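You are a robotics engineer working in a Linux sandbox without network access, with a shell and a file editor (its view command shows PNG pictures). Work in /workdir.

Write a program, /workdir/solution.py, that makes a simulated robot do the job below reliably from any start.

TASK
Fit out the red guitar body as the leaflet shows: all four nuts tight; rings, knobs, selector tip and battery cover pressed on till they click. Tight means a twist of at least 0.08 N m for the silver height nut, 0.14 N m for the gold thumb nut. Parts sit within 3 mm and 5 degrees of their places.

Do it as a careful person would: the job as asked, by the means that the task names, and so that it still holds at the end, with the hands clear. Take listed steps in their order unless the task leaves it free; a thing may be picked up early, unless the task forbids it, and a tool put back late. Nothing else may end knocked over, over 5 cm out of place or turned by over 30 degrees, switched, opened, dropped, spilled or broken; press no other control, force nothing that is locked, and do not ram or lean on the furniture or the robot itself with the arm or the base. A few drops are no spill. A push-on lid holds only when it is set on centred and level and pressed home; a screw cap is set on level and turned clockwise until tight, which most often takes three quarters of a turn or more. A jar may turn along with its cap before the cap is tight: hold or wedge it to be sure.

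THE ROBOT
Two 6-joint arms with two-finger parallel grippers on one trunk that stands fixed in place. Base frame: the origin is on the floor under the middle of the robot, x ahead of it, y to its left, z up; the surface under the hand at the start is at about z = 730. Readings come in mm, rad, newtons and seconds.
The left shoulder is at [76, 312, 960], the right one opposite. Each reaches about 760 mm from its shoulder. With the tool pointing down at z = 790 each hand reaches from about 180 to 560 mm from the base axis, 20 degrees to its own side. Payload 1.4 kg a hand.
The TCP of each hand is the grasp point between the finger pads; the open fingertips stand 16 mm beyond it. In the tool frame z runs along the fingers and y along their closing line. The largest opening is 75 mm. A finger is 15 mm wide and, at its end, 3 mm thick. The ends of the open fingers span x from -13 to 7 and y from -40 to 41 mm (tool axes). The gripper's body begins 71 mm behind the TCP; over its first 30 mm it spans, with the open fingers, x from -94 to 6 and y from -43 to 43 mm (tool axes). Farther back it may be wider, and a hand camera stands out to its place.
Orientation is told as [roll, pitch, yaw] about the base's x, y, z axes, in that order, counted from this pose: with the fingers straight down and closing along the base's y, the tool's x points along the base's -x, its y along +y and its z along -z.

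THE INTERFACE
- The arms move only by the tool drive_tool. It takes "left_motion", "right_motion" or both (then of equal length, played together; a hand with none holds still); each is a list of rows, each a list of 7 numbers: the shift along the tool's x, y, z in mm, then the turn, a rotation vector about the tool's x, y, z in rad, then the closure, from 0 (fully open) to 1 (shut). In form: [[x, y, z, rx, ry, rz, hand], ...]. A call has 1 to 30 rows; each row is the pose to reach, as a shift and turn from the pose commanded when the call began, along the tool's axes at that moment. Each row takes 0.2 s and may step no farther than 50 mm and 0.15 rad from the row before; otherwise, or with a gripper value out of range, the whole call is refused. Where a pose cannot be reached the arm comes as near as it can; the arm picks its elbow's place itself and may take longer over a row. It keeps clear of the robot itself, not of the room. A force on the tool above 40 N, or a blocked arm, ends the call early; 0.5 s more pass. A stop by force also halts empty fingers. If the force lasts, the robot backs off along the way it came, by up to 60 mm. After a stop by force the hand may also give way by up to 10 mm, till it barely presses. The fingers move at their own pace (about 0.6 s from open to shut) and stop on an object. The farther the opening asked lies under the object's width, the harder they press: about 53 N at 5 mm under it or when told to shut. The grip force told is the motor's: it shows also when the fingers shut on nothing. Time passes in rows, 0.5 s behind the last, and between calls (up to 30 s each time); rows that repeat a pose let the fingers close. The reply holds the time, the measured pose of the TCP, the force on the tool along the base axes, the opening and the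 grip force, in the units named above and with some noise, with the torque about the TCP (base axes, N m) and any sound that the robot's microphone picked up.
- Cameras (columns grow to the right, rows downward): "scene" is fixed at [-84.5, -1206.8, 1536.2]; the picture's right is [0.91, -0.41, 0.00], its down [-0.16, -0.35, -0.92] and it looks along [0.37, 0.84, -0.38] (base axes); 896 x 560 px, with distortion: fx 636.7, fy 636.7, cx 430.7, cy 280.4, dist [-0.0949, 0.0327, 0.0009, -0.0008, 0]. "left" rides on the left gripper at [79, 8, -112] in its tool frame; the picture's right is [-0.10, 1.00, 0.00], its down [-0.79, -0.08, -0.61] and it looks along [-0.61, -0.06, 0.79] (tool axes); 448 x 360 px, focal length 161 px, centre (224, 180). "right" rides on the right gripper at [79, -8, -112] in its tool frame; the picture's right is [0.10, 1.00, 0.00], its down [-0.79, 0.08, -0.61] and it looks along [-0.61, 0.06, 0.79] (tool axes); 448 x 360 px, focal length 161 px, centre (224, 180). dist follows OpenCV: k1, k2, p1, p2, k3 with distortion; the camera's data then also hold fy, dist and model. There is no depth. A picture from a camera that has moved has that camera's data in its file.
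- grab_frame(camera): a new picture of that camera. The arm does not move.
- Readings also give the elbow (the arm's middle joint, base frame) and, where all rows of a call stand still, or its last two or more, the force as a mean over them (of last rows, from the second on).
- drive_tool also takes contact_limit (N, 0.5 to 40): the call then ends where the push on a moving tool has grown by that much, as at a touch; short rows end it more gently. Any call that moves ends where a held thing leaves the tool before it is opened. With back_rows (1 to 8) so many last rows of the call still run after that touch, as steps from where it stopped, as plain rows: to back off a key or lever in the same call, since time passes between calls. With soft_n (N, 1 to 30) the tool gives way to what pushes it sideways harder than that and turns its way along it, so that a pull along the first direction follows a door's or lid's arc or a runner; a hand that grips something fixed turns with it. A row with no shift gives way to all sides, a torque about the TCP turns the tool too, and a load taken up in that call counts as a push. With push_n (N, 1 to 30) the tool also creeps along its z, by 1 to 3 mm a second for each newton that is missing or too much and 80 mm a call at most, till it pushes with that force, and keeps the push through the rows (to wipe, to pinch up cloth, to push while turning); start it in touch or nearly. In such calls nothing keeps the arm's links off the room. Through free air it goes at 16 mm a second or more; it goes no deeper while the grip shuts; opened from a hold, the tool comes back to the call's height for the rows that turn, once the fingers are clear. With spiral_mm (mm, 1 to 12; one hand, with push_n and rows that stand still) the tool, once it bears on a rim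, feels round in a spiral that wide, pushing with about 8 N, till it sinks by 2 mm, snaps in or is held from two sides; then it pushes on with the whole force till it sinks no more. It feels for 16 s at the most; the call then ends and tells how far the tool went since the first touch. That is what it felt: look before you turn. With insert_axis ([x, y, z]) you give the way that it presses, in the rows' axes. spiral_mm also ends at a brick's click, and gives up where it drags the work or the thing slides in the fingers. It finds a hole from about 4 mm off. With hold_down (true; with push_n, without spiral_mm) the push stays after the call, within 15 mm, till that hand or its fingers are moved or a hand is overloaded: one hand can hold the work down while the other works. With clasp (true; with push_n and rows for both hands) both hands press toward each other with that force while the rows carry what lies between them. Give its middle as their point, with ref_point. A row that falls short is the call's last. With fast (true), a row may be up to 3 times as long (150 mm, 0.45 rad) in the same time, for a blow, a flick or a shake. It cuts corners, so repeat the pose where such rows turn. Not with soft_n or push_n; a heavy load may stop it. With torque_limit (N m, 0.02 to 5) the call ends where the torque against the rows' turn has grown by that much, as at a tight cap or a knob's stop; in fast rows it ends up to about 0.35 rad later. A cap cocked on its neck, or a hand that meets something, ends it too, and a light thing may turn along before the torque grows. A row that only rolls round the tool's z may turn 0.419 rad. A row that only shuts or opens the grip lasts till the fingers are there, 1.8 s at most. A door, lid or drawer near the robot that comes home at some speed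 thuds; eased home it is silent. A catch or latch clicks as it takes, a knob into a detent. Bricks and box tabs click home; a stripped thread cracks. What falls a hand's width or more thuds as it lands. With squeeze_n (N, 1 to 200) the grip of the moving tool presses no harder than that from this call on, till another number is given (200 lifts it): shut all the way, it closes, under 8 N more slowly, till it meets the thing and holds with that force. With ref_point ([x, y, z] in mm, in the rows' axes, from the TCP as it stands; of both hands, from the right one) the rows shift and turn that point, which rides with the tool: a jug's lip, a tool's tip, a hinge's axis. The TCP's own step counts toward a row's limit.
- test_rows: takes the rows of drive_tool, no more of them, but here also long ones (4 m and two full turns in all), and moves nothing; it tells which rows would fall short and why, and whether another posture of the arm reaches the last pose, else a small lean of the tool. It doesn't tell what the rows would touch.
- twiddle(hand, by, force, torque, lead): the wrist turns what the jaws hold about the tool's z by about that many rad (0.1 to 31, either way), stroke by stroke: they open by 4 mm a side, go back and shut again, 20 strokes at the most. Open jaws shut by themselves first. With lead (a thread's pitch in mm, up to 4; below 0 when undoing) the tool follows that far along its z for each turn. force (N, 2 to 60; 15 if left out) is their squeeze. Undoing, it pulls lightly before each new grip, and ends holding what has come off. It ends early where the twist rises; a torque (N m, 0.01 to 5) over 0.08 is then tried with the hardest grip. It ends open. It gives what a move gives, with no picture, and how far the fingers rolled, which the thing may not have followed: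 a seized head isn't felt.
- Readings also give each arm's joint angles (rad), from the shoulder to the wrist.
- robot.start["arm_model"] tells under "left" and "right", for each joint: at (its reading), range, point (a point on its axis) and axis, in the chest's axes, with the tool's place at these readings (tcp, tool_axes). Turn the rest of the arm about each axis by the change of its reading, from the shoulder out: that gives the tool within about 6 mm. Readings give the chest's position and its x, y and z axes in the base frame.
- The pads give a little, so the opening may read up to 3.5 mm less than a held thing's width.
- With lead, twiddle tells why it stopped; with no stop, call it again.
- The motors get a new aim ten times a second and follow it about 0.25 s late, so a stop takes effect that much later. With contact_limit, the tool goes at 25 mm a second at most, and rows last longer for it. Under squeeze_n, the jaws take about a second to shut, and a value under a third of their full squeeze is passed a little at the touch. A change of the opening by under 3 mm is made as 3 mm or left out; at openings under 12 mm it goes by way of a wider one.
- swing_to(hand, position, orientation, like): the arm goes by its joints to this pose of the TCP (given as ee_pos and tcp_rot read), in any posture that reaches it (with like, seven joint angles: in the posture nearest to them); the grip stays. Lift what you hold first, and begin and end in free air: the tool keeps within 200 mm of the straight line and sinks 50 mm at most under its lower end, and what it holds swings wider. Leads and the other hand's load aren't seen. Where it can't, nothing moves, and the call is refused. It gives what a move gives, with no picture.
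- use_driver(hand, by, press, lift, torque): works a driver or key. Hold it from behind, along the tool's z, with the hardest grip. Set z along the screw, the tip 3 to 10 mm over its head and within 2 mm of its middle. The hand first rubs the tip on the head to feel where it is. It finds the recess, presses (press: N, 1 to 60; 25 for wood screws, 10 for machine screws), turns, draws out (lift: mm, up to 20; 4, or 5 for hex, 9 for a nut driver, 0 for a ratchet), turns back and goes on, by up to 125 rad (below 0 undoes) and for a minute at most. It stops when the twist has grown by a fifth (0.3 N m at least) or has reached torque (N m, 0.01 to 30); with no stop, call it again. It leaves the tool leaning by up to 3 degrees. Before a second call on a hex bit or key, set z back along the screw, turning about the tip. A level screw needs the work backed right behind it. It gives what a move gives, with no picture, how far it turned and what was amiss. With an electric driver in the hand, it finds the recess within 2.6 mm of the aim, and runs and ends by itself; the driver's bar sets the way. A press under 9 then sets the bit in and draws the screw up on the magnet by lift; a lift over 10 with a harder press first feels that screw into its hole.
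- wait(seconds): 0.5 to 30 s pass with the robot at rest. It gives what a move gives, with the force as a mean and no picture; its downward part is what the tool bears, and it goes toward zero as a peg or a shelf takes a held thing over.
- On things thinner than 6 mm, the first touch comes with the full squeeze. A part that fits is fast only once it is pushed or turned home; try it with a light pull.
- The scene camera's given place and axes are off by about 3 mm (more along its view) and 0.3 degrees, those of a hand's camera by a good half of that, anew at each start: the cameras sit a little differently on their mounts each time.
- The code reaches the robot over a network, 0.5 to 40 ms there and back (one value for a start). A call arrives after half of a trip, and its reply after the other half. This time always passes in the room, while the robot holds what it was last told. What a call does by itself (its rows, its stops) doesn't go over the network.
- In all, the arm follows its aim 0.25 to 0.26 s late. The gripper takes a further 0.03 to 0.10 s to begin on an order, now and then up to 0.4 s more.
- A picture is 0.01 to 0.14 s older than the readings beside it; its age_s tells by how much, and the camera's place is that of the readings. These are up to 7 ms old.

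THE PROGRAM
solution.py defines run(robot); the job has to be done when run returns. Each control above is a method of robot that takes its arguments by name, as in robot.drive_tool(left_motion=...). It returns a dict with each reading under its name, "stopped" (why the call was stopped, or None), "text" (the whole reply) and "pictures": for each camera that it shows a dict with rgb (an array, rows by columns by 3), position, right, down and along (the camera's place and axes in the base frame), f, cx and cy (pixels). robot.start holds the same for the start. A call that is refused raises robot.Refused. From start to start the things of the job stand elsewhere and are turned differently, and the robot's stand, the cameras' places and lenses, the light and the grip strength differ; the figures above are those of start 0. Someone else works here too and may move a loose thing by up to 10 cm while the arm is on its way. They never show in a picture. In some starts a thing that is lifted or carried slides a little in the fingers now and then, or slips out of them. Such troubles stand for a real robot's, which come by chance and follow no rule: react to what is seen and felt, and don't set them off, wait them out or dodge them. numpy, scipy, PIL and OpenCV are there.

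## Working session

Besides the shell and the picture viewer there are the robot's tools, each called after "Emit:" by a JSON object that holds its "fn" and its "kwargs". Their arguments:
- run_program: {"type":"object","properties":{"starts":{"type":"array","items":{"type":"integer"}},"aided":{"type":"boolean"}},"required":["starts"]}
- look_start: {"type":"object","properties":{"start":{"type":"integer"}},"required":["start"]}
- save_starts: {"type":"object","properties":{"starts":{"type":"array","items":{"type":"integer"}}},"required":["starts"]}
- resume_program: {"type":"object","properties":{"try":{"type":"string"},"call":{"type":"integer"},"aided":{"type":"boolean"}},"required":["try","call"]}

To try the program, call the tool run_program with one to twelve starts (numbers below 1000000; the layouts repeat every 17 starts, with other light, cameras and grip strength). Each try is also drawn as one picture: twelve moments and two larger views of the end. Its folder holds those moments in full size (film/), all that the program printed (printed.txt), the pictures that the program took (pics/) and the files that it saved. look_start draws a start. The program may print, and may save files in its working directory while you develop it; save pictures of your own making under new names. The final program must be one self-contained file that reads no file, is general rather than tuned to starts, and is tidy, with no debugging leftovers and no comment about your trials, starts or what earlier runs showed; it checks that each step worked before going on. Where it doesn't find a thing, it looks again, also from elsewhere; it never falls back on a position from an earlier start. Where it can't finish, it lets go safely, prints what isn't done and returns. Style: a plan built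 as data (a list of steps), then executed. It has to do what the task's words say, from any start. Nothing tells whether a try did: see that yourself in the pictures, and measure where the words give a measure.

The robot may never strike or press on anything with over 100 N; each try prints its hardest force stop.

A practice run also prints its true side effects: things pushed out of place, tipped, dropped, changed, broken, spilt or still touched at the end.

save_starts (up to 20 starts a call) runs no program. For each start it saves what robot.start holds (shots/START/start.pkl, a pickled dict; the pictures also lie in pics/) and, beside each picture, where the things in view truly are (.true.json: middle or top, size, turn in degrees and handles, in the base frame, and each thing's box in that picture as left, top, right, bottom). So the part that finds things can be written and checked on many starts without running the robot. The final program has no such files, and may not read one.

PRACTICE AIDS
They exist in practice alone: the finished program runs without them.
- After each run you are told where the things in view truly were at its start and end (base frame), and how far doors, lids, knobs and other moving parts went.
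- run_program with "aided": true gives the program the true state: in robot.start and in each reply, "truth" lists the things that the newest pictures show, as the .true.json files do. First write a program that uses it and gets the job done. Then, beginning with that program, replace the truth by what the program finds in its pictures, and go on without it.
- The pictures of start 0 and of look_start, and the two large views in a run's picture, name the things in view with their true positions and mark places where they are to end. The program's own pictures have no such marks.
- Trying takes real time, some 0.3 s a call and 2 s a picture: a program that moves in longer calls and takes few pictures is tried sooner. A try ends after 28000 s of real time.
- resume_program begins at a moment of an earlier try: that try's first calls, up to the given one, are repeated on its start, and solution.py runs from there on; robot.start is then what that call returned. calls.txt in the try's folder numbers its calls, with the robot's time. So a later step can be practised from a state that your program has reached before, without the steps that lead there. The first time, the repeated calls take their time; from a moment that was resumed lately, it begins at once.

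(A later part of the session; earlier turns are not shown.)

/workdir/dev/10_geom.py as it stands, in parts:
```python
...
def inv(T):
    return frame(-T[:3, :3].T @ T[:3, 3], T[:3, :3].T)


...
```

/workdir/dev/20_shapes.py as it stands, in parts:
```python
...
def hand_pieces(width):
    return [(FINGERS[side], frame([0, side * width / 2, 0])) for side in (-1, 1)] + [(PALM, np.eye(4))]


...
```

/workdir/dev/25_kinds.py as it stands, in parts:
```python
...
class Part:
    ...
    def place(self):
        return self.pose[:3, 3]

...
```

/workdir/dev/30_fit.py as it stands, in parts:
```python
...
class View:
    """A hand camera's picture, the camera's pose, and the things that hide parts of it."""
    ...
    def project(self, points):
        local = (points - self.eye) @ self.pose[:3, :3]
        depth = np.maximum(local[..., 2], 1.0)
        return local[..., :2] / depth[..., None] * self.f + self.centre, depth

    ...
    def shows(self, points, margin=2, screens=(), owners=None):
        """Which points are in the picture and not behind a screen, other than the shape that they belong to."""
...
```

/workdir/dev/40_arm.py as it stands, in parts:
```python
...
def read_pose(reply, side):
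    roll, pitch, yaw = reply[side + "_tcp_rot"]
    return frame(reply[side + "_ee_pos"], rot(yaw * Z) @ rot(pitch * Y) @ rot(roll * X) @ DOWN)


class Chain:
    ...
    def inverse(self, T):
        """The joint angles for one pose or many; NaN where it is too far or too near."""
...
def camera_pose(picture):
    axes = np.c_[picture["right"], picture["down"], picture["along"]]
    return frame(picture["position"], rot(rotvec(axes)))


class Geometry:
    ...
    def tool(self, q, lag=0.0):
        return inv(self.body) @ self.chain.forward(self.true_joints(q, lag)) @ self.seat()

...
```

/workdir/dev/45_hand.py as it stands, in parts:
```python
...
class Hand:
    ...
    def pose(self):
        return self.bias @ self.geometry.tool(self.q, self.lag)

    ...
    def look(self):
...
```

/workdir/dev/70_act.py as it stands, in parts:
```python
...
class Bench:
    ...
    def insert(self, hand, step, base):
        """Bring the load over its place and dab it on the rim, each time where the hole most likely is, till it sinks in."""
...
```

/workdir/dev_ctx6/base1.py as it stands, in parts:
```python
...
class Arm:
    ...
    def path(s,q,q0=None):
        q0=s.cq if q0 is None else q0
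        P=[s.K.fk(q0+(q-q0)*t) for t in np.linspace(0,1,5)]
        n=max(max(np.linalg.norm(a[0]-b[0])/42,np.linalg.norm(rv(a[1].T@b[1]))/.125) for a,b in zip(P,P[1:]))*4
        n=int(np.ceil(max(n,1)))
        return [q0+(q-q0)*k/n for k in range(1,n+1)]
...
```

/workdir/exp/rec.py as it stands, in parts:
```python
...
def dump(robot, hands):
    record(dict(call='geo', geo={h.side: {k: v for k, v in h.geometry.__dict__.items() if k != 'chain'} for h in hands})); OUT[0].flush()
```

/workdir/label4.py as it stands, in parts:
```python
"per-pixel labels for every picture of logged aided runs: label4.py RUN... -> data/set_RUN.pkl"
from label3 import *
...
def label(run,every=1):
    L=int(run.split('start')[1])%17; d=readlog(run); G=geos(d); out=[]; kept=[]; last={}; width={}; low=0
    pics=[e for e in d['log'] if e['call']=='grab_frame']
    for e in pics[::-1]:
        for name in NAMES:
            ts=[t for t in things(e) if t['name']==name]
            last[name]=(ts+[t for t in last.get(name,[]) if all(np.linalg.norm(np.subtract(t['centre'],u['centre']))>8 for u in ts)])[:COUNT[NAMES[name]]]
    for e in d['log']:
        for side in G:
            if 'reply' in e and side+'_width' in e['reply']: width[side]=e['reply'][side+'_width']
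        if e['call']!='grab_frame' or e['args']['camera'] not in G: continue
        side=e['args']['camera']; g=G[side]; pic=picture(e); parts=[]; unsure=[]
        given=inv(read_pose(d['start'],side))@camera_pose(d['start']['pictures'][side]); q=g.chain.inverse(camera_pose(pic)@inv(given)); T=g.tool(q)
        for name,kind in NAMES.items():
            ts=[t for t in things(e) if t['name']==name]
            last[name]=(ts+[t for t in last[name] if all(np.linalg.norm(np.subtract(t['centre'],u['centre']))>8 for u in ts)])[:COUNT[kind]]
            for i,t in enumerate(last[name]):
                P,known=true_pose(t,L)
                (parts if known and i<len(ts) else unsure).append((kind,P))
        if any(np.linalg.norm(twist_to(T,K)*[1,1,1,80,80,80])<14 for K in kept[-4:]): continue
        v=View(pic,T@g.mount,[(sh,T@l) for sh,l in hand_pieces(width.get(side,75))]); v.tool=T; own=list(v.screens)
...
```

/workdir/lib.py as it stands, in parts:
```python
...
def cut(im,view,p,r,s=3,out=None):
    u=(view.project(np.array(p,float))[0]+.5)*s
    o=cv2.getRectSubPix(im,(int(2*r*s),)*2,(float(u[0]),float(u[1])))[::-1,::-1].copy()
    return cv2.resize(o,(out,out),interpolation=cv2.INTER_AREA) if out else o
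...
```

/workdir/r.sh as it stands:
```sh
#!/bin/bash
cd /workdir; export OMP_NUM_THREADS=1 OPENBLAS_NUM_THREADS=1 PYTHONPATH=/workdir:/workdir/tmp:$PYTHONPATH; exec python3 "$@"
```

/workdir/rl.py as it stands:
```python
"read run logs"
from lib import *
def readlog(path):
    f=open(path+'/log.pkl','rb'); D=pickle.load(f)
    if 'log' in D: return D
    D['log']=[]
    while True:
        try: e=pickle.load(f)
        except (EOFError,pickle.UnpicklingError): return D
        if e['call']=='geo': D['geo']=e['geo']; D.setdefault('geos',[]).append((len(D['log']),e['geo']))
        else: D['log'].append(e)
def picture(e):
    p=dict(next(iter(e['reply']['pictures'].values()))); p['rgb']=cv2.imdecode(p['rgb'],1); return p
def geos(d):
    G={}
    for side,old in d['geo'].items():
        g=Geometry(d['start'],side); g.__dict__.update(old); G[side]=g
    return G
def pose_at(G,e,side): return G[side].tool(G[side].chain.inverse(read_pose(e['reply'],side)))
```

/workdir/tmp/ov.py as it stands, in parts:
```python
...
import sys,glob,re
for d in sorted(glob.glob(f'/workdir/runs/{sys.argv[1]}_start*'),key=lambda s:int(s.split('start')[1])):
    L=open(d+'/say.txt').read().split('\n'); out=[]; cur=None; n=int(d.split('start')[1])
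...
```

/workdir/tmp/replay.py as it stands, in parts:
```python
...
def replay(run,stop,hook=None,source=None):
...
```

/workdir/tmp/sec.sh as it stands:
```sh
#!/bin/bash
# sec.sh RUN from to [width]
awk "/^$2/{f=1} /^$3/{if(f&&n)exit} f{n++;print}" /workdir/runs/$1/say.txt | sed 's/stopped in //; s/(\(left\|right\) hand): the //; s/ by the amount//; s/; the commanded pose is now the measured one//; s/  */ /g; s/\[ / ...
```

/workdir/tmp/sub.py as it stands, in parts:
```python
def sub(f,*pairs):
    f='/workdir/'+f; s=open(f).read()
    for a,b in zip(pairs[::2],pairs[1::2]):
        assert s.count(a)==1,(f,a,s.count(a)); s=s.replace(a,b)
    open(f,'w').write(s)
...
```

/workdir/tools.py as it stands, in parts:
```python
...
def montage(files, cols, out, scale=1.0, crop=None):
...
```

```bash
cd /workdir && cat tmp/sub.py && python3 - <<'E'
import sys; sys.path.insert(0,'tmp')
from sub import *
sub('label4.py',
"last={}; width={}; low=0","last={}; width={}; low=0; pose={}; snaps=d.get('geos',[])",
"""    for e in d['log']:
        for side in G:
            if 'reply' in e and side+'_width' in e['reply']: width[side]=e['reply'][side+'_width']""",
"""    for at,e in enumerate(d['log']):
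        while snaps and (snaps[0][0]<at or at==0):
            if at: snaps=snaps[1:]
            if snaps:
                for side in G: G[side].__dict__.update(snaps[0][1][side])
            if not at: break
        for side in G:
            if 'reply' in e and side+'_width' in e['reply']: width[side]=e['reply'][side+'_width']; pose[side]=read_pose(e['reply'],side)""",
"given=inv(read_pose(d['start'],side))@camera_pose(d['start']['pictures'][side]); q=g.chain.inverse(camera_pose(pic)@inv(given)); T=g.tool(q)",
"q=g.chain.inverse(pose[side]); T=g.tool(q)")
E
grep -n "def pose_of" -A12 label2.py | cut -c1-220; grep -n "def things" -A5 label*.py | cut -c1-200; grep -n "def doubt" -A10 dev/40_arm.py; du -sh runs/028_start85 runs/027* runs/026* runs/025* runs/023*
```

```text
def sub(f,*pairs):
    f='/workdir/'+f; s=open(f).read()
    for a,b in zip(pairs[::2],pairs[1::2]):
        assert s.count(a)==1,(f,a,s.count(a)); s=s.replace(a,b)
    open(f,'w').write(s)
def between(f,a,b,new):
    f='/workdir/'+f; s=open(f).read(); assert s.count(a)==1,(f,a,s.count(a)); i=s.index(a); j=s.index(b,i) if b else len(s)
    open(f,'w').write(s[:i]+new+s[j:])
label.py:14:def things(e): return [t for t in e['reply'].get('truth') or [] if t['name'] in NAMES]
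label.py-15-def cameras(run):
label.py-16-    L=int(run.split('start')[1])%17; d=readlog(run); shots=[]; pic=None
label.py-17-    for e in d['log']:
label.py-18-        if e['call']=='grab_frame': pic=e
label.py-19-        if e.get('tag') in ('cal','survey','part'):
160:    def doubt(self, q, lag, origin=np.zeros(3)):
161-        """The covariance of where the hand's camera sees a frame at the origin."""
162-        J, noise = self.slope(q, lag, origin)
163-        return J @ self.cov @ J.T + noise
164-
165-    def learn(self, q, lag, camera, result, play):
166-        """Take in a fit of marks that have this play to a picture that was taken to be from this camera pose."""
167-        noise = self.slope(q, lag, np.zeros(3))[1] + play
168-        weight = result.information @ np.linalg.inv(np.eye(6) + noise @ result.information)
169-        self.sightings.append((q, lag, inv(camera) @ result.pose, weight))
170-        self.lessons += 1
96M	runs/028_start85
9.4M	runs/027_start92
9.5M	runs/026_start75
9.4M	runs/026_start92
9.0M	runs/026_start94
33M	runs/025_start92
35M	runs/025_start94
159M	runs/023_start64
191M	runs/023_start71
375M	runs/023_start75
```

```bash
cd /workdir && cat label2.py | cut -c1-230 | head -40; (OMP_NUM_THREADS=1 OPENBLAS_NUM_THREADS=1 nohup python3 label4.py runs/028_start85 runs/028_start88 runs/028_start91 runs/028_start97 runs/028_start86 runs/028_start109 runs/028_start87 runs/028_start90 runs/028_start95 runs/028_start99 runs/028_start101 runs/028_start111 runs/023_start64 runs/023_start71 runs/023_start75 runs/025_start92 runs/025_start94 > tmp/label.log 2>&1 &) ; tmp/sec.sh 028_start91 "^selector t" "^control plate" 170 | head -90
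```

```text
"full poses of all parts in the labelled pictures -> data/poses.pkl"
from label import *
def load_all(): return {f:pickle.load(open(f,'rb')) for f in sorted(glob.glob('/workdir/data/0*.pkl'))}
def view_of(s):
    p=dict(s['pic']); p['rgb']=cv2.imdecode(p['rgb'],1)
    v=View(p,s['camera'],[(sh,s['tool']@l) for sh,l in hand_pieces(s['width'])]); v.tool=s['tool']; return v
def key(L,t): return (L,t['name'],*np.round(t['centre']).astype(int).tolist(),int(t['yaw']),int(t['tilt'] or 0))
def canon(keys,k):
    for o in keys:
        if o[:2]==k[:2] and np.abs(np.subtract(o[2:5],k[2:5])).max()<=2 and abs(o[6]-k[6])<4: return o
    return k
if __name__=='__main__':
    groups={}
    for f,d in load_all().items():
        for s in d['shots']:
            for t in s['things']:
                k=canon(groups,key(d['L'],t)); groups.setdefault(k,(t,[]))[1].append(s)
    poses={}; ims=[]
    for k,(t,ss) in sorted(groups.items()):
        L=k[0]; kind=NAMES[k[1]]; P=pose_of(t,L)
        if k[6]>=3 and k[6]<178:
            ss=sorted([s for s in ss if s['score']>.45],key=lambda s:np.linalg.norm(s['camera'][:3,3]-P[:3,3]))[:14]; vs=[view_of(s) for s in ss]; vs=[v for v in vs if v.shows(P[None,:3,3],15)[0]][:5]
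            if not vs: poses[k]=None; continue
            rs=[fit(vs,kind.shape,pose_of(t,L,phi),spread(.7,.08),(3,2)) for phi in np.arange(24)*np.pi/12]
            r=max(rs,key=lambda r:r.score); P=r.pose
            other=max([o.score for o in rs if o.pose[:2,2]@P[:2,2]<0],default=0)
            if k[6]>20:
              for v in vs[:2]:
                im=draw(v,kind.shape,P,s=4); u=(v.project(P[:3,3]+P[:3,2]*kind.top)[0]+.5)*4; cv2.circle(im,tuple(u.astype(int).tolist()),4,(255,0,255),-1)
                c=cut(im,v,P[:3,3],(max(kind.radius,kind.top)+8)*161/v.project(P[:3,3])[1],4,150); cv2.putText(c,'%d T%d %.2f/%.2f'%(L,k[6],r.score,other),(2,12),0,.42,(0,255,255),1); ims.append(c)
        poses[k]=P
    pickle.dump(poses,open('data/poses.pkl','wb')); montage(ims,10,'tmp/a.png'); print(len(poses),len(ims),[k for k,v in poses.items() if v is None])
selector t 855 call 407 real 677 cpu 74
 seen [0.88] [0.46] [307.5 -50. -1.1] T19 err [0.2 -0.9 13.9] trueT 0
 plan 13.1 take 3.3 onward 2.2 stops 7
 seen [0.31, -0.27] [0.37, 0.33] [306.5 -48.7 -19. ] T64 err [-0.9 0.4 -4. ] trueT 0
 seen [-0.04] [0.33] [307.8 -43.7 -19. ] T64 err [0.5 5.4 -4. ] trueT 0
 seen [0.88] [0.56] [304.7 -52.2 -6.1] T26 err [-2.6 -3.1 8.9] trueT 0
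 plan 12.5 take 3.1 onward 2.2 stops 7
 seen [-0.3, -0.41] [0.25, 0.26] [299.8 -45. -19. ] T64 err [-7.5 4.1 -4. ] trueT 0
 seen [0.04] [0.27] [320.6 -64.7 37.1] T47 err [13.2 -15.6 52.1] trueT 0
 seen [0.63] [0.42] [309.6 -55.1 19.4] T19 err [2.3 -6. 34.4] trueT 0
 plan 11.6 take 2.1 onward 2.2 stops 7
 seen [0.88, 0.09] [0.54, 0.31] [307.4 -50.6 1.7] T19 err [0.1 -1.5 16.7] trueT 0
 seen [0.2] [0.39] [315.8 -46.3 11.8] T43 err [8.5 2.8 26.8] trueT 0
 plan 12.2 take 2.1 onward 2.2 stops 7
 seen [0.15, -0.33] [0.22, 0.41] [319.5 -49.1 9.6] T44 err [12.1 -0. 24.6] trueT 0
 seen [-0.14] [0.44] [325.5 -45.4 7.6] T65 err [18.1 3.7 22.6] trueT 0
 seen [0.59] [0.47] [313.4 -51.3 8.6] T30 err [6. -2.2 23.6] trueT 0
 plan 12.5 take 2.5 onward 2.2 stops 7
 seen [0.2, 0.74] [0.26, 0.54] [303.6 -53.3 -2. ] T12 err [-3.7 -4.2 13. ] trueT 0
 seen [0.78] [0.54] [303. -54.3 0.1] T10 err [-4.3 -5.2 15.1] trueT 0
 plan 12.5 take 3.1 onward 2.2 stops 7
 seen [0.54, 0.38] [0.34, 0.3] [303. -58.7 -7.9] T64 err [-4.3 -9.6 7.1] trueT 0
 plan 13.6 take 3.5 onward 2.2 stops 7
 seen [0.39, 0.03, 0.07] [0.32, 0.24, 0.29] [301.7 -58.6 -1.3] T0 err [-5.6 -9.5 13.7] trueT 0
 seen [0.52] [0.5] [303.8 -62.5 -1.3] T0 err [-3.5 -13.4 13.7] trueT 0
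 plan 4.3 take 2.1 onward 2.2 stops 0
 seen [0.46] [0.39] [306.9 -50.4 22.2] T32 err [-0.4 -1.3 37.2] trueT 0
 plan 14.0 take 3.8 onward 2.2 stops 7
 seen [0.51, 0.24] [0.31, 0.29] [310.8 -58.1 2.9] T53 err [3.4 -9. 17.9] trueT 0
 plan 12.6 take 2.5 onward 2.2 stops 7
 seen [0.3, 0.21, -0.1] [0.29, 0.29, 0.25] [307.7 -53. 4.1] T41 err [0.4 -3.9 19.1] trueT 0
 seen [0.57] [0.45] [311. -62.6 4.4] T15 err [3.7 -13.5 19.4] trueT 0
 plan 12.4 take 2.7 onward 2.2 stops 7
 seen [0.21, 0.32] [0.28, 0.35] [310.1 -56.3 4.4] T27 err [2.8 -7.2 19.4] trueT 0
 plan 12.6 take 2.5 onward 2.2 stops 7
 TROUBLE no way was found to take the selector | 
 TROUBLE no way was found to take the selector | 
 seen [0.68] [0.47] [313.3 -52.4 11.7] T21 err [6. -3.3 26.7] trueT 0
 plan 12.6 take 2.5 onward 2.2 stops 7
 seen [0.28, -0.12] [0.33, 0.23] [308.1 -53.3 7.3] T43 err [0.7 -4.2 22.3] trueT 0
 seen [0.55] [0.44] [304.7 -62. 5.6] T16 err [-2.6 -12.9 20.6] trueT 0
 plan 12.2 take 2.6 onward 2.2 stops 7
 seen [0.41, -1.27] [0.37, 0.11] [305.6 -63.8 7.5] T0 err [-1.8 -14.7 22.5] trueT 0
 seen [-0.02] [0.31] [328.4 -38.9 34.2] T45 err [21.1 10.2 49.2] trueT 0
 seen [0.53] [0.48] [307.8 -53.2 29.5] T37 err [0.5 -4.1 44.5] trueT 0
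 plan 12.1 take 2.4 onward 2.2 stops 7
 seen [0.82, -0.51] [0.46, 0.16] [305.9 -47.8 5.2] T26 err [-1.4 1.3 20.2] trueT 0
 seen [0.61] [0.52] [309.6 -63.4 -0.7] T10 err [2.2 -14.3 14.3] trueT 0
 plan 12.9 take 2.8 onward 2.2 stops 7
 seen [0.1, 0.21] [0.26, 0.34] [310.2 -65.9 -4.8] T56 err [2.9 -16.8 10.2] trueT 0
 seen [0.21] [0.37] [302.5 -67.6 2.4] T0 err [-4.9 -18.5 17.4] trueT 0
 plan 4.2 take 2.0 onward 2.2 stops 0
 seen [-0.1, -0.9] [0.23, 0.12] [297.6 -66.1 -1.1] T64 err [-9.7 -17. 13.9] trueT 0
 seen [-0.23] [0.28] [318.7 -52. 42.3] T64 err [11.4 -2.9 57.3] trueT 0
 seen [0.35] [0.27] [301.4 -52.9 19.5] T42 err [-6. -3.8 34.5] trueT 0
 plan 13.6 take 3.7 onward 2.2 stops 7
 seen [0.57, -0.68] [0.38, 0.19] [308.7 -51.3 11.6] T31 err [1.3 -2.2 26.6] trueT 0
 seen [0.24] [0.4] [288.7 -51.7 2.3] T13 err [-18.6 -2.6 17.3] trueT 0
 plan 11.6 take 2.1 onward 2.2 stops 7
 seen [-0.3, 0.7] [0.26, 0.52] [301.2 -51.9 3.2] T29 err [-6.1 -2.8 18.2] trueT 0
 seen [0.8] [0.53] [300.7 -51.9 10.9] T16 err [-6.7 -2.8 25.9] trueT 0
 plan 12.3 take 2.6 onward 2.2 stops 7
 seen [0.03, -0.28] [0.2, 0.24] [299.8 -57. -19. ] T64 err [-7.6 -7.9 -4. ] trueT 0
 seen [-0.23] [0.34] [302.8 -51. -19. ] T64 err [-4.5 -1.9 -4. ] trueT 0
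 seen [0.3] [0.26] [303.5 -55.2 30.4] T45 err [-3.8 -6.1 45.4] trueT 0
 plan 13.6 take 3.7 onward 2.2 stops 7
 seen [0.42, -0.95] [0.37, 0.11] [308.8 -50.8 25.1] T35 err [1.4 -1.7 40.1] trueT 0
 seen [0.19] [0.32] [290.8 -66.8 13.5] T18 err [-16.6 -17.7 28.5] trueT 0
 plan 12.2 take 2.5 onward 2.2 stops 7
 seen [0.12, -0.59] [0.26, 0.19] [293.6 -59.1 0.2] T58 err [-13.8 -10. 15.2] trueT 0
 seen [0.41] [0.48] [315.7 -42.6 4.9] T122 err [8.3 6.5 19.9] trueT 0
 plan inf take 4.6 onward 2.2 stops 7
 searching for the selector
 seen [0.96] [0.54] [306.8 -51.6 -0.6] T15 err [-0.5 -2.5 14.4] trueT 0
 plan 12.6 take 3.1 onward 2.2 stops 7
 seen [0.83, 0.65] [0.47, 0.51] [308.3 -50.6 -15.2] T23 err [0.9 -1.5 -0.2] trueT 0
 plan 14.3 take 4.8 onward 2.2 stops 7
 seen [0.08, 0.07, -0.18] [0.23, 0.27, 0.27] [302.3 -43.4 -19. ] T64 err [-5.1 5.7 -4. ] trueT 0
 seen [-0.28] [0.28] [307. -43.9 -19. ] T64 err [-0.3 5.2 -4. ] trueT 0
 seen [0.4] [0.33] [310.5 -50.8 21.6] T27 err [3.1 -1.7 36.6] trueT 0
 plan 13.3 take 3.9 onward 2.2 stops 7
 seen [0.44, -0.75] [0.29, 0.2] [314.3 -51.2 13.2] T40 err [6.9 -2.1 28.2] trueT 0
 seen [0.4] [0.39] [293.2 -51.6 9.1] T20 err [-14.1 -2.5 24.1] trueT 0
 plan 11.7 take 2.1 onward 2.2 stops 7
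 seen [0.01, 0.79] [0.35, 0.49] [304.8 -48.5 -22.2] T39 err [-2.5 0.6 -7.2] trueT 0
 seen [0.83] [0.5] [304.5 -48.4 -23.3] T41 err [-2.9 0.7 -8.3] trueT 0
 plan 16.4 take 5.5 onward 2.2 stops 7
 seen [0.39, 0.09] [0.3, 0.22] [307.8 -43.7 -19. ] T64 err [0.5 5.4 -4. ] trueT 0
 seen [0.32] [0.35] [301.4 -44.1 -21.7] T50 err [-6. 5. -6.7] trueT 0
 plan 14.3 take 3.9 onward 2.2 stops 7
```

```bash
cd /workdir && cat > tmp/pv.py <<'E'
"pv.py RUN 'step-regex' x y z radius [n] : crops of the pictures of a step round a spot -> tmp/a.png"
from rl import *
import re
def views(run,pat,upto=None):
    d=readlog('/workdir/runs/'+run); G=geos(d); snaps=d['geos']; pose={}; width={}; on=False; out=[]
    for at,e in enumerate(d['log']):
        if e.get('tag')=='say' and not e['text'].startswith(' '): on=bool(re.match(pat,e['text']))
        for side in G:
            if 'reply' in e and side+'_width' in e['reply']: width[side]=e['reply'][side+'_width']; pose[side]=read_pose(e['reply'],side)
        if on and e['call']=='grab_frame':
            side=e['args']['camera']; g=G[side]; g.__dict__.update(next((s for s in snaps if s[0]>at),snaps[-1])[1][side])
            q=g.chain.inverse(pose[side]); T=g.tool(q)
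            v=View(picture(e),T@g.mount,[(sh,T@l) for sh,l in hand_pieces(width[side])]); v.tool=T; v.n=e['n']; v.e=e; v.g=g; v.q=q; v.side=side; out.append(v)
    return out
if __name__=='__main__':
    p=np.array(sys.argv[3:6],float); r=float(sys.argv[6]); n=int(sys.argv[7]) if len(sys.argv)>7 else 12; ims=[]
    for v in views(sys.argv[1],sys.argv[2]):
        if np.linalg.norm(v.eye-p)<260 and v.shows(p[None],5)[0] and len(ims)<n:
            im=cv2.resize(v.rgb[...,::-1],None,fx=4,fy=4,interpolation=cv2.INTER_CUBIC); c=cut(im,v,p,r*v.f/v.project(p)[1],4,240); cv2.putText(c,str(v.n),(2,12),0,.45,(0,255,255),1); ims.append(c)
    montage(ims,6,'tmp/a.png')
E
./r.sh tmp/pv.py 028_start91 selector 310 -49 -20 45 12; grep -n "FIXTURES\|LEAFLET\|TABLE\b" dev/20_shapes.py dev/10_geom.py | head; cat tmp/label.log
```

```text
dev/20_shapes.py:101:BOARD, TABLE = rectangle(850, 330, 3.2, -20.1), rectangle(1400, 470, 0, 15)
dev/20_shapes.py:102:LEAFLET_X, LEAFLET_Y, LEAFLET_SLOPE = 240, 198, 3.0  # the room that the leaflet takes as it leans behind the board
dev/20_shapes.py:156:LEAFLET = Shape().solid((rectangle(2 * LEAFLET_X, 100, 0, LEAFLET_Y + 50), TABLE_Z - BODY_Z),
dev/20_shapes.py:157:                        (rectangle(2 * LEAFLET_X, 10, 0, LEAFLET_Y + 95), 280), weight=0)
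dev/20_shapes.py:158:FIXTURES = [(BODY, np.eye(4)), (LEAFLET, np.eye(4))]
```

View /workdir/tmp/a.png

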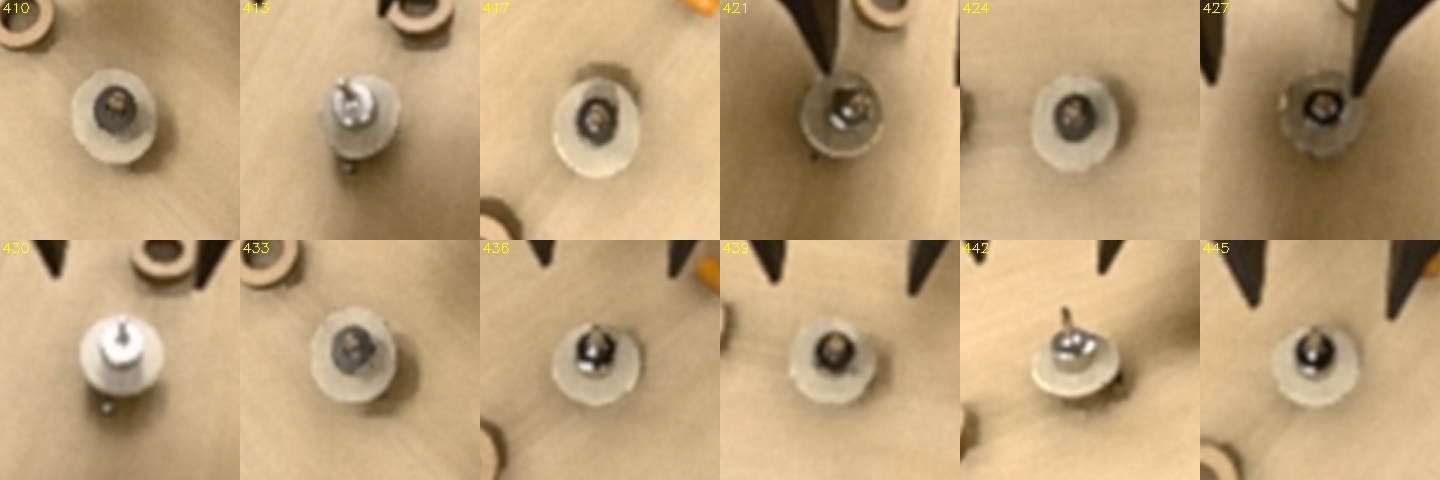

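```bash
cd /workdir && cat > tmp/cap.py <<'E'
"cap.py RUN..: replay and store the inputs of every examine -> data/ex_RUN.pkl"
from replay import *
sys.path.insert(0,'/workdir')
for run in sys.argv[1:]:
    out=[]
    def hook(g):
        B=g['Bench']; old=B.examine; look=g['Hand'].look
        def look2(self):
            v=look(self); v.n=g['FAKE'].calls[g['FAKE'].i-1]['n']; v.width=self.width; v.side=self.side; return v
        g['Hand'].look=look2; g['CAP']=1e9
        def examine(self,part,views,ground):
            spot=part.place.copy(); r=old(self,part,views,ground); p,t=g['_true'](self.busy,part)
            out.append(dict(kind=part.kind.name,spot=spot,views=[dict(n=v.n,pose=v.pose,tool=v.tool,width=v.width,side=v.side) for v in views],shown=bool(r),pose=part.pose,true=p,t=t,parts=[(o.kind.name,o.pose,o.fitted) for o in self.parts if o is not part]))
            return r
        B.examine=examine
    try: replay(run,10**6,hook)
    except BaseException as e: print(run,'ended',repr(e)[:100])
    pickle.dump(out,open(f'/workdir/data/ex_{run}.pkl','wb')); print(run,len(out),flush=True)
E
(nohup ./r.sh tmp/cap.py 028_start85 028_start88 028_start97 028_start91 028_start109 028_start86 028_start111 028_start87 028_start99 028_start90 028_start95 028_start101 > tmp/cap.log 2>&1 &); tmp/sec.sh 028_start99 "^ring t" "^battery t" 150 | grep -v "load 0\|base 0" | head -100
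```

```text
ring t 325 call 166 real 243 cpu 32
 seen [1.47] [0.78] [-372.2 142.3 -32. ] T0 err [-0.5 0.4 0. ] trueT 0
 plan 10.5 take 3.1 onward 3.6 stops 48
 seen [1.44, 1.36] [0.78, 0.83] [-372.1 142.4 -32. ] T0 err [-0.4 0.5 0. ] trueT 0
 left tilt 23 final True opening 70 miss [-1.3 0.8 -0.7]
 width 50.8 of 52.0
 fitting at tilt 22 lift 0.8
 wider 0.15 0.36 [5.1 -4.4 -0.9]
 wider 0.20 0.37 [5. -3.9 -1.3]
 dab 0 aim [0. 0.] top 11.6 landed [1. 1. 12.6] now [2. 2.8 12.5]
 wider 0.18 0.36 [5. -4.5 -1.4]
 dab 1 aim [-0.2 -0.2] top 12.5 landed [0.1 0.1 12.6] now [-0.3 1.2 12.5]
 wider 0.17 0.36 [5. -4.5 -0.9]
 dab 2 aim [-0.2 -1. ] top 12.5 landed [0.3 -0.7 12.6] now [0.2 0. 12.6]
 wider 0.19 0.36 [4.9 -4.5 -1.6]
 dab 3 aim [-0.8 1. ] top 12.6 landed [0. 1.7 12.7] now [0. 3. 12.6]
 wider 0.18 0.36 [4.5 -4.4 -1. ]
 dab 4 aim [-1. -0.5] top 12.6 landed [-0.4 -0.3 12.6] now [0.5 0. 12.4]
 wider 0.13 0.33 [5.6 -5.5 -0.9]
 dab 5 aim [-0.2 -1.8] top 12.6 landed [0.2 -0.1 12.6] now [0.1 0.6 12.6]
 wider 0.18 0.35 [5. -5.6 -0.4]
 dab 6 aim [-0.2 -2. ] top 12.6 landed [-1. -2.6 12.7] now [-0.8 -2.2 12.8]
 wider 0.18 0.34 [5.7 -5.1 -1.3]
 dab 7 aim [-1.2 0.8] top 12.8 landed [-0.2 0.7 12.7] now [-0.2 1.5 12.8]
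 wider 0.17 0.37 [3.7 -3.6 -0.9]
 dab 8 aim [0.8 -1.8] top 12.8 landed [1. -1.3 12.7] now [1.1 -0.7 12.3]
 wider 0.17 0.37 [5.6 -5.4 -0.9]
 dab 9 aim [-1.8 0. ] top 12.8 landed [-1.5 -0.8 12.7] now [-1.6 0.4 12.8]
 wider 0.20 0.35 [4.3 -4.4 -1.2]
 dab 10 aim [-1.5 1.2] top 12.8 landed [-0.5 1.8 12.5] now [-0.7 2.8 12.5]
 wider 0.17 0.35 [3.7 -3.1 -1.1]
 dab 11 aim [0.2 -2.2] top 12.8 landed [1.1 -2.4 12.5] now [1.3 -1.8 12.6]
 wider 0.17 0.34 [5.2 -4.8 -1. ]
 dab 12 aim [-1.8 0.8] top 12.8 landed [-0.6 0.9 12.5] now [0.2 1.4 12.7]
 wider 0.18 0.37 [5.3 -4.4 -1.1]
 dab 13 aim [2. 0.] top 12.8 landed [2.3 -1. 12.5] now [2.6 -0.4 12.6]
 wider 0.20 0.37 [3.4 -3.8 -0.8]
 dab 14 aim [-2. 0.8] top 12.8 landed [-2.2 0.4 12.5] now [-0.9 1.3 12.5]
 wider 0.19 0.35 [4.3 -4.1 -1.4]
 dab 15 aim [1.8 1. ] top 12.8 landed [1.4 0.4 12.5] now [1.7 0.7 12.3]
 wider 0.18 0.34 [4.6 -3.9 -0.8]
 dab 16 aim [-0.5 -2. ] top 12.8 landed [0.2 -1.4 12.6] now [1.2 -0.2 12.2]
 wider 0.18 0.36 [5.1 -4.6 -0.9]
 dab 17 aim [1. 2.5] top 12.8 landed [1.9 2.9 12.5] now [2.7 3.8 12.5]
 wider 0.18 0.35 [4.7 -4.7 -0.6]
 dab 18 aim [-0.2 3. ] top 12.8 landed [0.2 2.2 12.8] now [0.8 2.1 12.7]
 wider 0.16 0.34 [4.6 -4.7 -0.6]
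 dab 19 aim [-1.2 -1.8] top 12.8 landed [-2.6 -2.7 12.6] now [-1.7 -1.9 12.3]
 wider 0.20 0.34 [5.1 -4.9 -1.1]
 dab 20 aim [-1. -1.8] top 12.8 landed [-1.4 -2.5 12.7] now [-1.4 -1.9 12.7]
 wider 0.16 0.37 [5. -4.5 -1.4]
 dab 21 aim [-1.8 2. ] top 12.8 landed [-1.9 1.7 13.5] now [-0.2 2.3 12.2]
 wider 0.17 0.37 [4.1 -3.5 -1. ]
 dab 22 aim [2. 1.] top 12.8 landed [1.7 1.1 12.5] now [1.5 1.5 12.5]
 wider 0.17 0.38 [5.3 -4.8 -0.8]
 dab 23 aim [0.2 -3. ] top 12.8 landed [-0.4 -3.4 12.8] now [0.3 -2.1 12.6]
 TROUBLE the ring did not go in | 
 put at [-300. -84. -36.] tilt 22 slant -0 lift 1.0 miss [-1.1 -0.9 -0.2]
 seen [1.54] [0.86] [-300.2 -85.3 -32. ] T0 err [0.5 -1.2 0. ] trueT 0
 plan 12.0 take 1.8 onward 4.8 stops 40
 seen [1.52, 1.45] [0.86, 0.82] [-300. -85.3 -32. ] T0 err [0.7 -1.2 0. ] trueT 0
 left tilt 15 final True opening 70 miss [0.3 1.3 0.9]
 width 50.8 of 52.0
 fitting at tilt 15 lift 0.0
 wider 0.20 0.33 [6.2 -4.1 -0. ]
 wider 0.23 0.33 [5.3 -4.4 0.2]
 dab 0 aim [0. 0.] top 11.6 landed [-0.1 1.2 12.6] now [0.1 1.3 12.7]
 wider 0.30 0.33 [4.8 -2.9 0.1]
 dab 1 aim [0. -0.5] top 12.7 landed [0.3 -0.1 12.7] now [0.9 -0.2 12.7]
 wider 0.29 0.34 [5.5 -3.2 0. ]
 dab 2 aim [-0.2 -1. ] top 12.7 landed [-0.5 -0.5 12.5] now [-0.6 0.3 12.6]
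 wider 0.19 0.33 [6.1 -3.6 -0.1]
 dab 3 aim [0.2 -1.5] top 12.7 landed [1.5 -1.7 12.6] now [2. -1.6 12.5]
 wider 0.13 0.32 [6. -3.7 0.2]
 dab 4 aim [-0.2 -1.5] top 12.7 landed [0.9 -1.2 12.4] now [0.4 -1. 12.3]
 wider 0.26 0.31 [5.6 -3.4 0.1]
 dab 5 aim [-1. 0.8] top 12.7 landed [-0.7 2. 12.3] now [-0.3 2.1 12.2]
 wider 0.18 0.34 [5.4 -2.9 -1. ]
 dab 6 aim [-0.8 -1.5] top 12.7 landed [0.2 -1.3 12.3] now [0.4 -1.2 12.4]
 wider 0.23 0.24 [-4.7 1.1 1.5]
 dab 7 aim [1. 1.] top 12.7 landed [1. 2.1 16.2] now [0.3 1.5 12.5]
 wider 0.21 0.35 [5.2 -3.1 -0. ]
 dab 8 aim [-1.2 0.2] top 12.7 landed [-3.7 0.8 12.6] now [-3.6 1.8 12.6]
 wider 0.15 0.35 [5.3 -4.4 -0.1]
 dab 9 aim [-1.2 0. ] top 12.7 landed [-1.7 -0.7 12.6] now [-0.8 -0.7 12.7]
 wider 0.25 0.33 [4.5 -2.8 -0.6]
 dab 10 aim [1.2 0.5] top 12.7 landed [1.7 0.7 12.7] now [1.7 1. 12.5]
 wider 0.16 0.34 [5.1 -3.5 -0.5]
 dab 11 aim [-1.2 0.8] top 12.7 landed [-2.5 -0.2 12.7] now [-1.5 1.5 14. ]
 wider 0.15 0.36 [5.2 -3.9 -0.2]
 dab 12 aim [-1. 0.8] top 14.0 landed [-1.2 0.7 12.9] now [-1.6 -0.1 12.5]
 wider 0.26 0.34 [6. -1.9 -0.8]
 dab 13 aim [-0.5 -2.2] top 14.0 landed [-0.2 -1.1 15.6] now [-0.4 -2.2 12.6]
 wider 0.17 0.34 [5.3 -4.2 -0.2]
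 dab 14 aim [-0.5 -2.5] top 14.0 landed [0.4 -3.9 17.3] now [0.8 -6.8 12.4]
 wider 0.18 0.34 [6.1 -3.9 0.2]
 dab 15 aim [-0.8 -2.5] top 14.0 landed [-0.7 -2.8 13. ] now [0. -3. 12.]
 wider 0.24 0.34 [5.4 -3.2 0. ]
 dab 16 aim [0.8 0.8] top 14.0 landed [-0.3 -1.2 12.6] now [-0.6 -0.2 12.7]
 wider 0.15 0.35 [5.4 -3.8 -0.3]
```

```bash
cd /workdir && cat dev/50_body.py | sed -n 1,80p; sed -n 95,190p dev/40_arm.py; cat tmp/v4.py | cut -c1-250
```

```text
# ---------------------------------------------------------------- finding the guitar body


def spot_body(view):
    """The pose of the red body's outline in a picture, in the frame of the camera's pose."""
    cell, half = 4.0, 52
    rgb = view.pixels
    red = np.where((rgb[..., 0] > 1.7 * rgb[..., 1:].max(2)) & (rgb[..., 0] > 45), 1, -1).astype(np.float32)
    xs, ys = np.meshgrid(np.arange(50, 1000, cell), np.arange(-550, 550, cell))
    ground = np.stack([xs, ys, np.full_like(xs, BODY_Z)], -1)
    plan = sample(red, view.project(ground)[0]) * view.shows(ground.reshape(-1, 3)).reshape(xs.shape)
    best = (0, None)
    for yaw in np.arange(72) * np.pi / 36:
        outline = (OUTLINE @ rot(yaw * Z)[:2, :2].T / cell + half).round().astype(np.int32)
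        stencil = cv2.polylines(np.zeros((2 * half + 1,) * 2, np.float32), [outline], True, -1, 9)
        match = cv2.matchTemplate(plan.astype(np.float32), cv2.fillPoly(stencil, [outline], 1), cv2.TM_CCORR)
        _, score, _, (i, j) = cv2.minMaxLoc(match)
        if score / np.abs(stencil).sum() > best[0]:
            best = (score / np.abs(stencil).sum(), frame(ground[j + half, i + half], rot(yaw * Z)))
    return best[1] if best[0] > 0.3 else None


def learn_from(hand, view, marks, screens=FIXTURES, expected=np.eye(4), play=0.0):
    """Fit marks to a picture, let the arm learn from it, and put the view and the hand into the marks' frame.

    Gives the marks' pose, or None if they were not made out; they are then taken to be as expected.
    """
    geometry, found = hand.geometry, None

    def fitted(stride, reaches):
        cov = geometry.doubt(hand.q, hand.lag) + play + spread([stride, stride, 0], [0, 0, stride / 300])
        shifts = itertools.product({-stride, 0, stride}, repeat=3)
        starts = [frame([x, y, 0], rot(turn / 170 * Z)) @ expected for x, y, turn in shifts]
        return max((fit([view], marks, T, cov, reaches, expected, screens) for T in starts), key=lambda r: r.score * r.amount)

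    result = fitted(0 if geometry.lessons else 12, (8, 6, 4, 3, 2) if geometry.lessons < 6 else (5, 3, 2))
    if geometry.lessons and result.score < 0.5 and result.amount > 60:
        wider = fitted(5, (5, 3, 2))
        say(f"    wider {result.score:.2f} {wider.score:.2f} {wider.pose[:3, 3]}")
        if wider.score > result.score + 0.25:
            result = wider
            geometry.loosen(4)
    note(tag="marks", score=result.score, amount=result.amount, pose=result.pose, play=np.ndim(play))
    if result.score > 0.5 and result.amount > (20 if geometry.lessons else 90):
        geometry.learn(hand.q, hand.lag, view.pose, result, 6 * play)
        change = hand.pose @ inv(view.tool)
        view.move(change)
        cov = geometry.doubt(hand.q, hand.lag) + play
        found = fit([view], marks, change @ result.pose, cov, (3, 2), expected, screens).pose
    hand.bias = inv(expected if found is None else found)
    view.move(hand.bias)
    return found


def find_body(hand, marks):
    """Look for the body from one place after another, until its pockets are made out."""
    geometry = hand.geometry
    for x, y, distance in ((510, 0, 330), (510, 0, 260), (500, 150, 330), (500, -150, 330), (400, 0, 380), (620, 0, 380)):
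        geometry.reset(frame([0, 0, BODY_Z]))
        goal = hand.reachable_gaze(np.array([x, y, 0.0]), distance, 0.3)
        if goal is None:
            continue
        hand.travel(goal, 4)
        view = hand.look()
        view.move(geometry.body)
        body = spot_body(view)
        if body is not None:
            geometry.reset(body)
            hand.travel(hand.reachable_gaze(np.array([-20.0, 0, 0]), 240, 0.3), 4)
            if learn_from(hand, hand.look(), marks) is not None:
                return
    raise Trouble("the guitar body was not found")

def camera_pose(picture):
    axes = np.c_[picture["right"], picture["down"], picture["along"]]
    return frame(picture["position"], rot(rotvec(axes)))


class Geometry:
    """Where a hand and its camera truly are over the guitar body, given what the motors read.

    The unknowns are the pose of the robot's base, each joint's offset and sag, the first
    joint's play and the tool's seat. They are learnt from sightings of the body and the board.
    """

    SPREAD = np.r_[0.01, [0.03] * 2, [0.05] * 3, 0.002, 0.002, 0.008, 0.01, 0.1, [0.3] * 3, [0.002] * 3]
    USUAL = np.r_[np.zeros(6), 0.001, 0, 0.01, 0.02, -0.5, np.zeros(6)]
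    BASE_SPREAD = np.array([30, 30, 3, 0.01, 0.01, 0.1])

    def __init__(self, start, side):
        self.chain = Chain(start, side)
        self.mount = inv(read_pose(start, side)) @ camera_pose(start["pictures"][side])
        self.mount[:3, 3] = 79, 7.7 * self.chain.mirror, -112.4
        self.reset(frame([0, 0, BODY_Z]))

    def reset(self, body):
        """Start anew from a rough pose of the body in the base frame."""
        self.body, self.errors, self.lessons = body, self.USUAL, 0
        self.cov = np.diag(np.r_[self.BASE_SPREAD, self.SPREAD] ** 2)
        self.loosen(0)

    def loosen(self, shift):
        """Sum up the sightings so far, and allow that the board has been pushed about so far since."""
        self.cov[:6, :6] += spread([shift, shift, 0], [0, 0, shift / 400])
        self.prior, self.sightings = (self.body, self.errors, np.linalg.inv(self.cov)), []

    def basis(self, q, lag):
        return np.c_[np.eye(6), np.diag(self.chain.gravity(q))[:, 1:5], np.eye(6)[:, 0] * lag]

    def true_joints(self, q, lag):
        return q - FLEX * lag + self.basis(q, lag) @ self.errors[:11]

    def seat(self):
        return frame(self.errors[11:14], rot(self.errors[14:]))

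    def tool(self, q, lag=0.0):
        return inv(self.body) @ self.chain.forward(self.true_joints(q, lag)) @ self.seat()

    def rough_joints(self, goals):
        """About the readings for each of these tool poses; NaN where the arm can't take it."""
        T = self.body @ goals
        return np.where(self.chain.clear(T)[..., None] > 8, self.chain.inverse(T) - self.errors[:6], np.nan)

    def joints(self, goal):
        """The readings at which the tool is truly at the goal."""
        q = self.chain.inverse(self.body @ goal @ inv(self.seat()))
        return q - self.basis(q - self.errors[:6], 0.0) @ self.errors[:11] if np.isfinite(q).all() else q

    def slope(self, q, lag, origin):
        """How the unknowns shift and turn a frame at this origin that rides with the hand."""
        basis, T = self.basis(q, lag), self.tool(q, lag)
        back = np.kron(np.eye(2), self.body[:3, :3].T)
        joints = back @ self.chain.jacobian(self.true_joints(q, lag), apply(self.body, origin))
        seat = carry(T[:3, 3], origin) @ np.kron(np.eye(2), T[:3, :3])
        wobble = joints * [8e-4, 8e-4, 8e-4, 2e-3, 2e-3, 2e-3]
        return np.c_[-carry(np.zeros(3), origin) @ back, joints @ basis, seat], wobble @ wobble.T + spread(0.2, 5e-4)

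    def doubt(self, q, lag, origin=np.zeros(3)):
        """The covariance of where the hand's camera sees a frame at the origin."""
        J, noise = self.slope(q, lag, origin)
        return J @ self.cov @ J.T + noise

    def learn(self, q, lag, camera, result, play):
        """Take in a fit of marks that have this play to a picture that was taken to be from this camera pose."""
        noise = self.slope(q, lag, np.zeros(3))[1] + play
        weight = result.information @ np.linalg.inv(np.eye(6) + noise @ result.information)
        self.sightings.append((q, lag, inv(camera) @ result.pose, weight))
        self.lessons += 1
        for _ in range(2):
            body, errors, A = self.prior
            b = A @ np.r_[twist_to(self.body, body), errors - self.errors]
            for q, lag, seen, weight in self.sightings:
                miss = twist_to(np.eye(4), self.tool(q, lag) @ self.mount @ seen)
                J = self.slope(q, lag, np.zeros(3))[0]
                weight = weight / max(1, miss @ weight @ miss / 12) ** 0.5
                A, b = A + J.T @ weight @ J, b - J.T @ weight @ miss
            self.cov = np.linalg.inv(A)
            step = self.cov @ b
            self.body, self.errors = nudge(self.body, step[:6]), self.errors + step[6:]

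    def fit_mount(self, pictures, width):
        """Find the camera's place on the hand from the outline of the open fingers."""
        pieces = [(shape.outline_only(), T) for shape, T in hand_pieces(width)[:2]]
        views = [View(picture, self.mount) for picture in pictures]
        result = fit(views, pieces, np.eye(4), spread(1.7, 0.002), (7, 5, 3, 2))
        if result.score > 0.5:
            self.mount = inv(result.pose) @ self.mount
"v4.py RUN a b name [name2]: true place of a thing after each call"
import sys,pickle,numpy as np
d=pickle.load(open(f'runs/{sys.argv[1]}/log.pkl','rb')); a,b=int(sys.argv[2]),int(sys.argv[3]); n=0; ref=None
for e in d['log']:
    if e['call']!='note': n=e['n']
    if not a<=n<=b: continue
    if e.get('tag')=='say' and not e['text'].startswith(('    load','    base')): print('      ',e['text'][:100])
    if e['call']=='drive_tool':
        r=e['reply']; s='left' if 'left_motion' in e['args'] else 'right'; tcp=np.array(r[s+'_ee_pos']); out=[]
        for name in sys.argv[4:]:
            ts=[t for t in r.get('truth') or [] if name in t['name']]
            if ts: t=min(ts,key=lambda t:np.linalg.norm(np.array(t['centre'])-tcp)); out.append('%s y%d T%s'%([int(x) for x in t['centre']],t['yaw'],t.get('tilt')))
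        print(n,len(e['args'][s+'_motion']),*out,'tcp',tcp,'F',r[s+'_ft_force'],r[s+'_width'])
```

```bash
cd /workdir && cat > tmp/body.py <<'E'
"body.py RUN: true place of the body over time"
from rl import *
for run in sys.argv[1:]:
    d=readlog('/workdir/runs/'+run); last=None; step=''; out=[]
    for e in d['log']:
        if e.get('tag')=='say' and not e['text'].startswith(' '): step=e['text'][:6]
        if e['call']=='grab_frame':
            for t in e['reply'].get('truth') or []:
                if 'body' in t['name']:
                    now=(*[int(x) for x in t['centre'][:2]],int(t['yaw']))
                    if last is None or np.abs(np.subtract(now,last)).max()>1: out.append('%s#%d%s'%(step,e['n'],now)); last=now
    print(run,*out)
E
./r.sh tmp/body.py 028_start99 028_start90 028_start109 028_start87 028_start86 028_start95 028_start111; grep -c wider runs/028_start*/say.txt | tr '\n' ' '; grep -n "wider" runs/028_start99/say.txt | head -3; sed -n 1,45p runs/028_start99/say.txt | cut -c1-140; cat tmp/label.log tmp/cap.log
```

```text
028_start99 #55(467, -58, -90) ring t#183(463, -71, -90)
028_start90 #68(517, -8, -90)
028_start109 #6(567, -8, -90)
028_start87 #6(567, 42, -90)
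028_start86
028_start95 #9(567, -108, -90)
028_start111
runs/028_start101/say.txt:0 runs/028_start109/say.txt:0 runs/028_start111/say.txt:0 runs/028_start85/say.txt:0 runs/028_start86/say.txt:1 runs/028_start87/say.txt:0 runs/028_start88/say.txt:0 runs/028_start90/say.txt:0 runs/028_start91/say.txt:0 runs/028_start95/say.txt:0 runs/028_start97/say.txt:0 runs/028_start99/say.txt:52 38:    wider 0.15 0.36 [ 5.1 -4.4 -0.9]
41:    wider 0.20 0.37 [ 5.  -3.9 -1.3]
45:    wider 0.18 0.36 [ 5.  -4.5 -1.4]
body [477.3 -49.2] known 17 ['ring off 31']
silver pickup t 134 call 88 real 111 cpu 17
  seen [0.89] [0.68] [-288.6   23.3  -23. ] T0 err [ 0.  -0.6  0. ] trueT 0
    plan 5.5 take 1.2 onward 2.8 stops 0
  seen [0.89, 0.88] [0.69, 0.65] [-288.4   23.2  -23. ] T0 err [ 0.2 -0.7  0. ] trueT 0
  left tilt 23 final True opening 56 miss [-0.6  0.1 -1.5]
  width 37.3 of 38.0
    load 0.72 value 0.69 gain 0.00 moved 0.9 err [ 0.  -1.1 -0.4] trueT 1
  fitting at tilt 22 lift 1.1
    load 0.68 value 0.67 gain -0.02 moved 1.3 err [ 0.3 -0.6  0.2] trueT 0
    load 0.72 value 0.66 gain 0.03 moved 0.3 err [ 0.4 -0.6  0.2] trueT 1
  dab 0 aim [0. 0.] top 14.0 landed [-0.1 -0.3 11.8] now [ 0.1 -0.   3.6]
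  sink left -0.8 z 17.7 F [5.9, -5.3, 0.7] w 37.3
  inspect 0.81 n 137 like 0.96 off [ 0.3  0.6 -1.9  0.4  0.5 -0.1] true [-28.6  -1.1  -1. ] yaw -90.0 T 0
black pickup t 205 call 119 real 172 cpu 23
  seen [1.6] [0.94] [-380.5  -70.4  -23. ] T0 err [ 0.1 -0.3  0. ] trueT 0
    plan 9.3 take 1.0 onward 2.1 stops 149
  seen [1.52, 1.37] [0.94, 0.92] [-380.8  -70.9  -23. ] T0 err [-0.2 -0.8  0. ] trueT 0
  left tilt 38 final True opening 56 miss [-0.2  1.3  0.5]
  width 37.1 of 38.0
    load 0.81 value 0.76 gain 0.00 moved 0.7 err [-0.2 -0.8 -0.2] trueT 1
  fitting at tilt 37 lift 0.0
    load 0.70 value 0.49 gain 0.01 moved 0.6 err [-0.5 -0.3  0.8] trueT 2
    load 0.69 value 0.54 gain 0.01 moved 0.2 err [-0.  -0.5  0.4] trueT 1
  dab 0 aim [0. 0.] top 14.0 landed [-2.2 -2.1 15.3] now [-2.7 -0.1 15.1]
    load 0.71 value 0.65 gain 0.00 moved 0.4 err [-0.5 -0.4  0.1] trueT 2
  dab 1 aim [0. 0.] top 15.1 landed [-0.1  0.   8.2] now [-0.1  0.   8.2]
  sink left 1.0 z 20.6 F [1.5, -1.8, -0.6] w 37.1
  inspect 0.80 n 135 like 0.82 off [-0.4  0.6  0.   0.1  0.3  0.1] true [47.4  0.9 -1. ] yaw 90.0 T 0
ring t 325 call 166 real 243 cpu 32
  seen [1.47] [0.78] [-372.2  142.3  -32. ] T0 err [-0.5  0.4  0. ] trueT 0
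    plan 10.5 take 3.1 onward 3.6 stops 48
  seen [1.44, 1.36] [0.78, 0.83] [-372.1  142.4  -32. ] T0 err [-0.4  0.5  0. ] trueT 0
  left tilt 23 final True opening 70 miss [-1.3  0.8 -0.7]
  width 50.8 of 52.0
    load 0.76 value 0.80 gain -0.00 moved 0.5 err [-1.   1.4 -0.1] trueT 1
  fitting at tilt 22 lift 0.8
    wider 0.15 0.36 [ 5.1 -4.4 -0.9]
    load 0.80 value 0.88 gain 0.00 moved 0.4 err [ 1.1 -0.3 -0.2] trueT 3
    base 0.42 [-27.   -3.7  -1.7]
    wider 0.20 0.37 [ 5.  -3.9 -1.3]
    load 0.81 value 0.89 gain -0.00 moved 0.1 err [ 1.  -0.5 -0. ] trueT 0
    base 0.21 [-28.2   0.4  -0.1]
  dab 0 aim [0. 0.] top 11.6 landed [ 1.   1.  12.6] now [ 2.   2.8 12.5]
    wider 0.18 0.36 [ 5.  -4.5 -1.4]
028_start85 146 low 1; 028_start88 158 low 6; 028_start91 207 low 0; 
```

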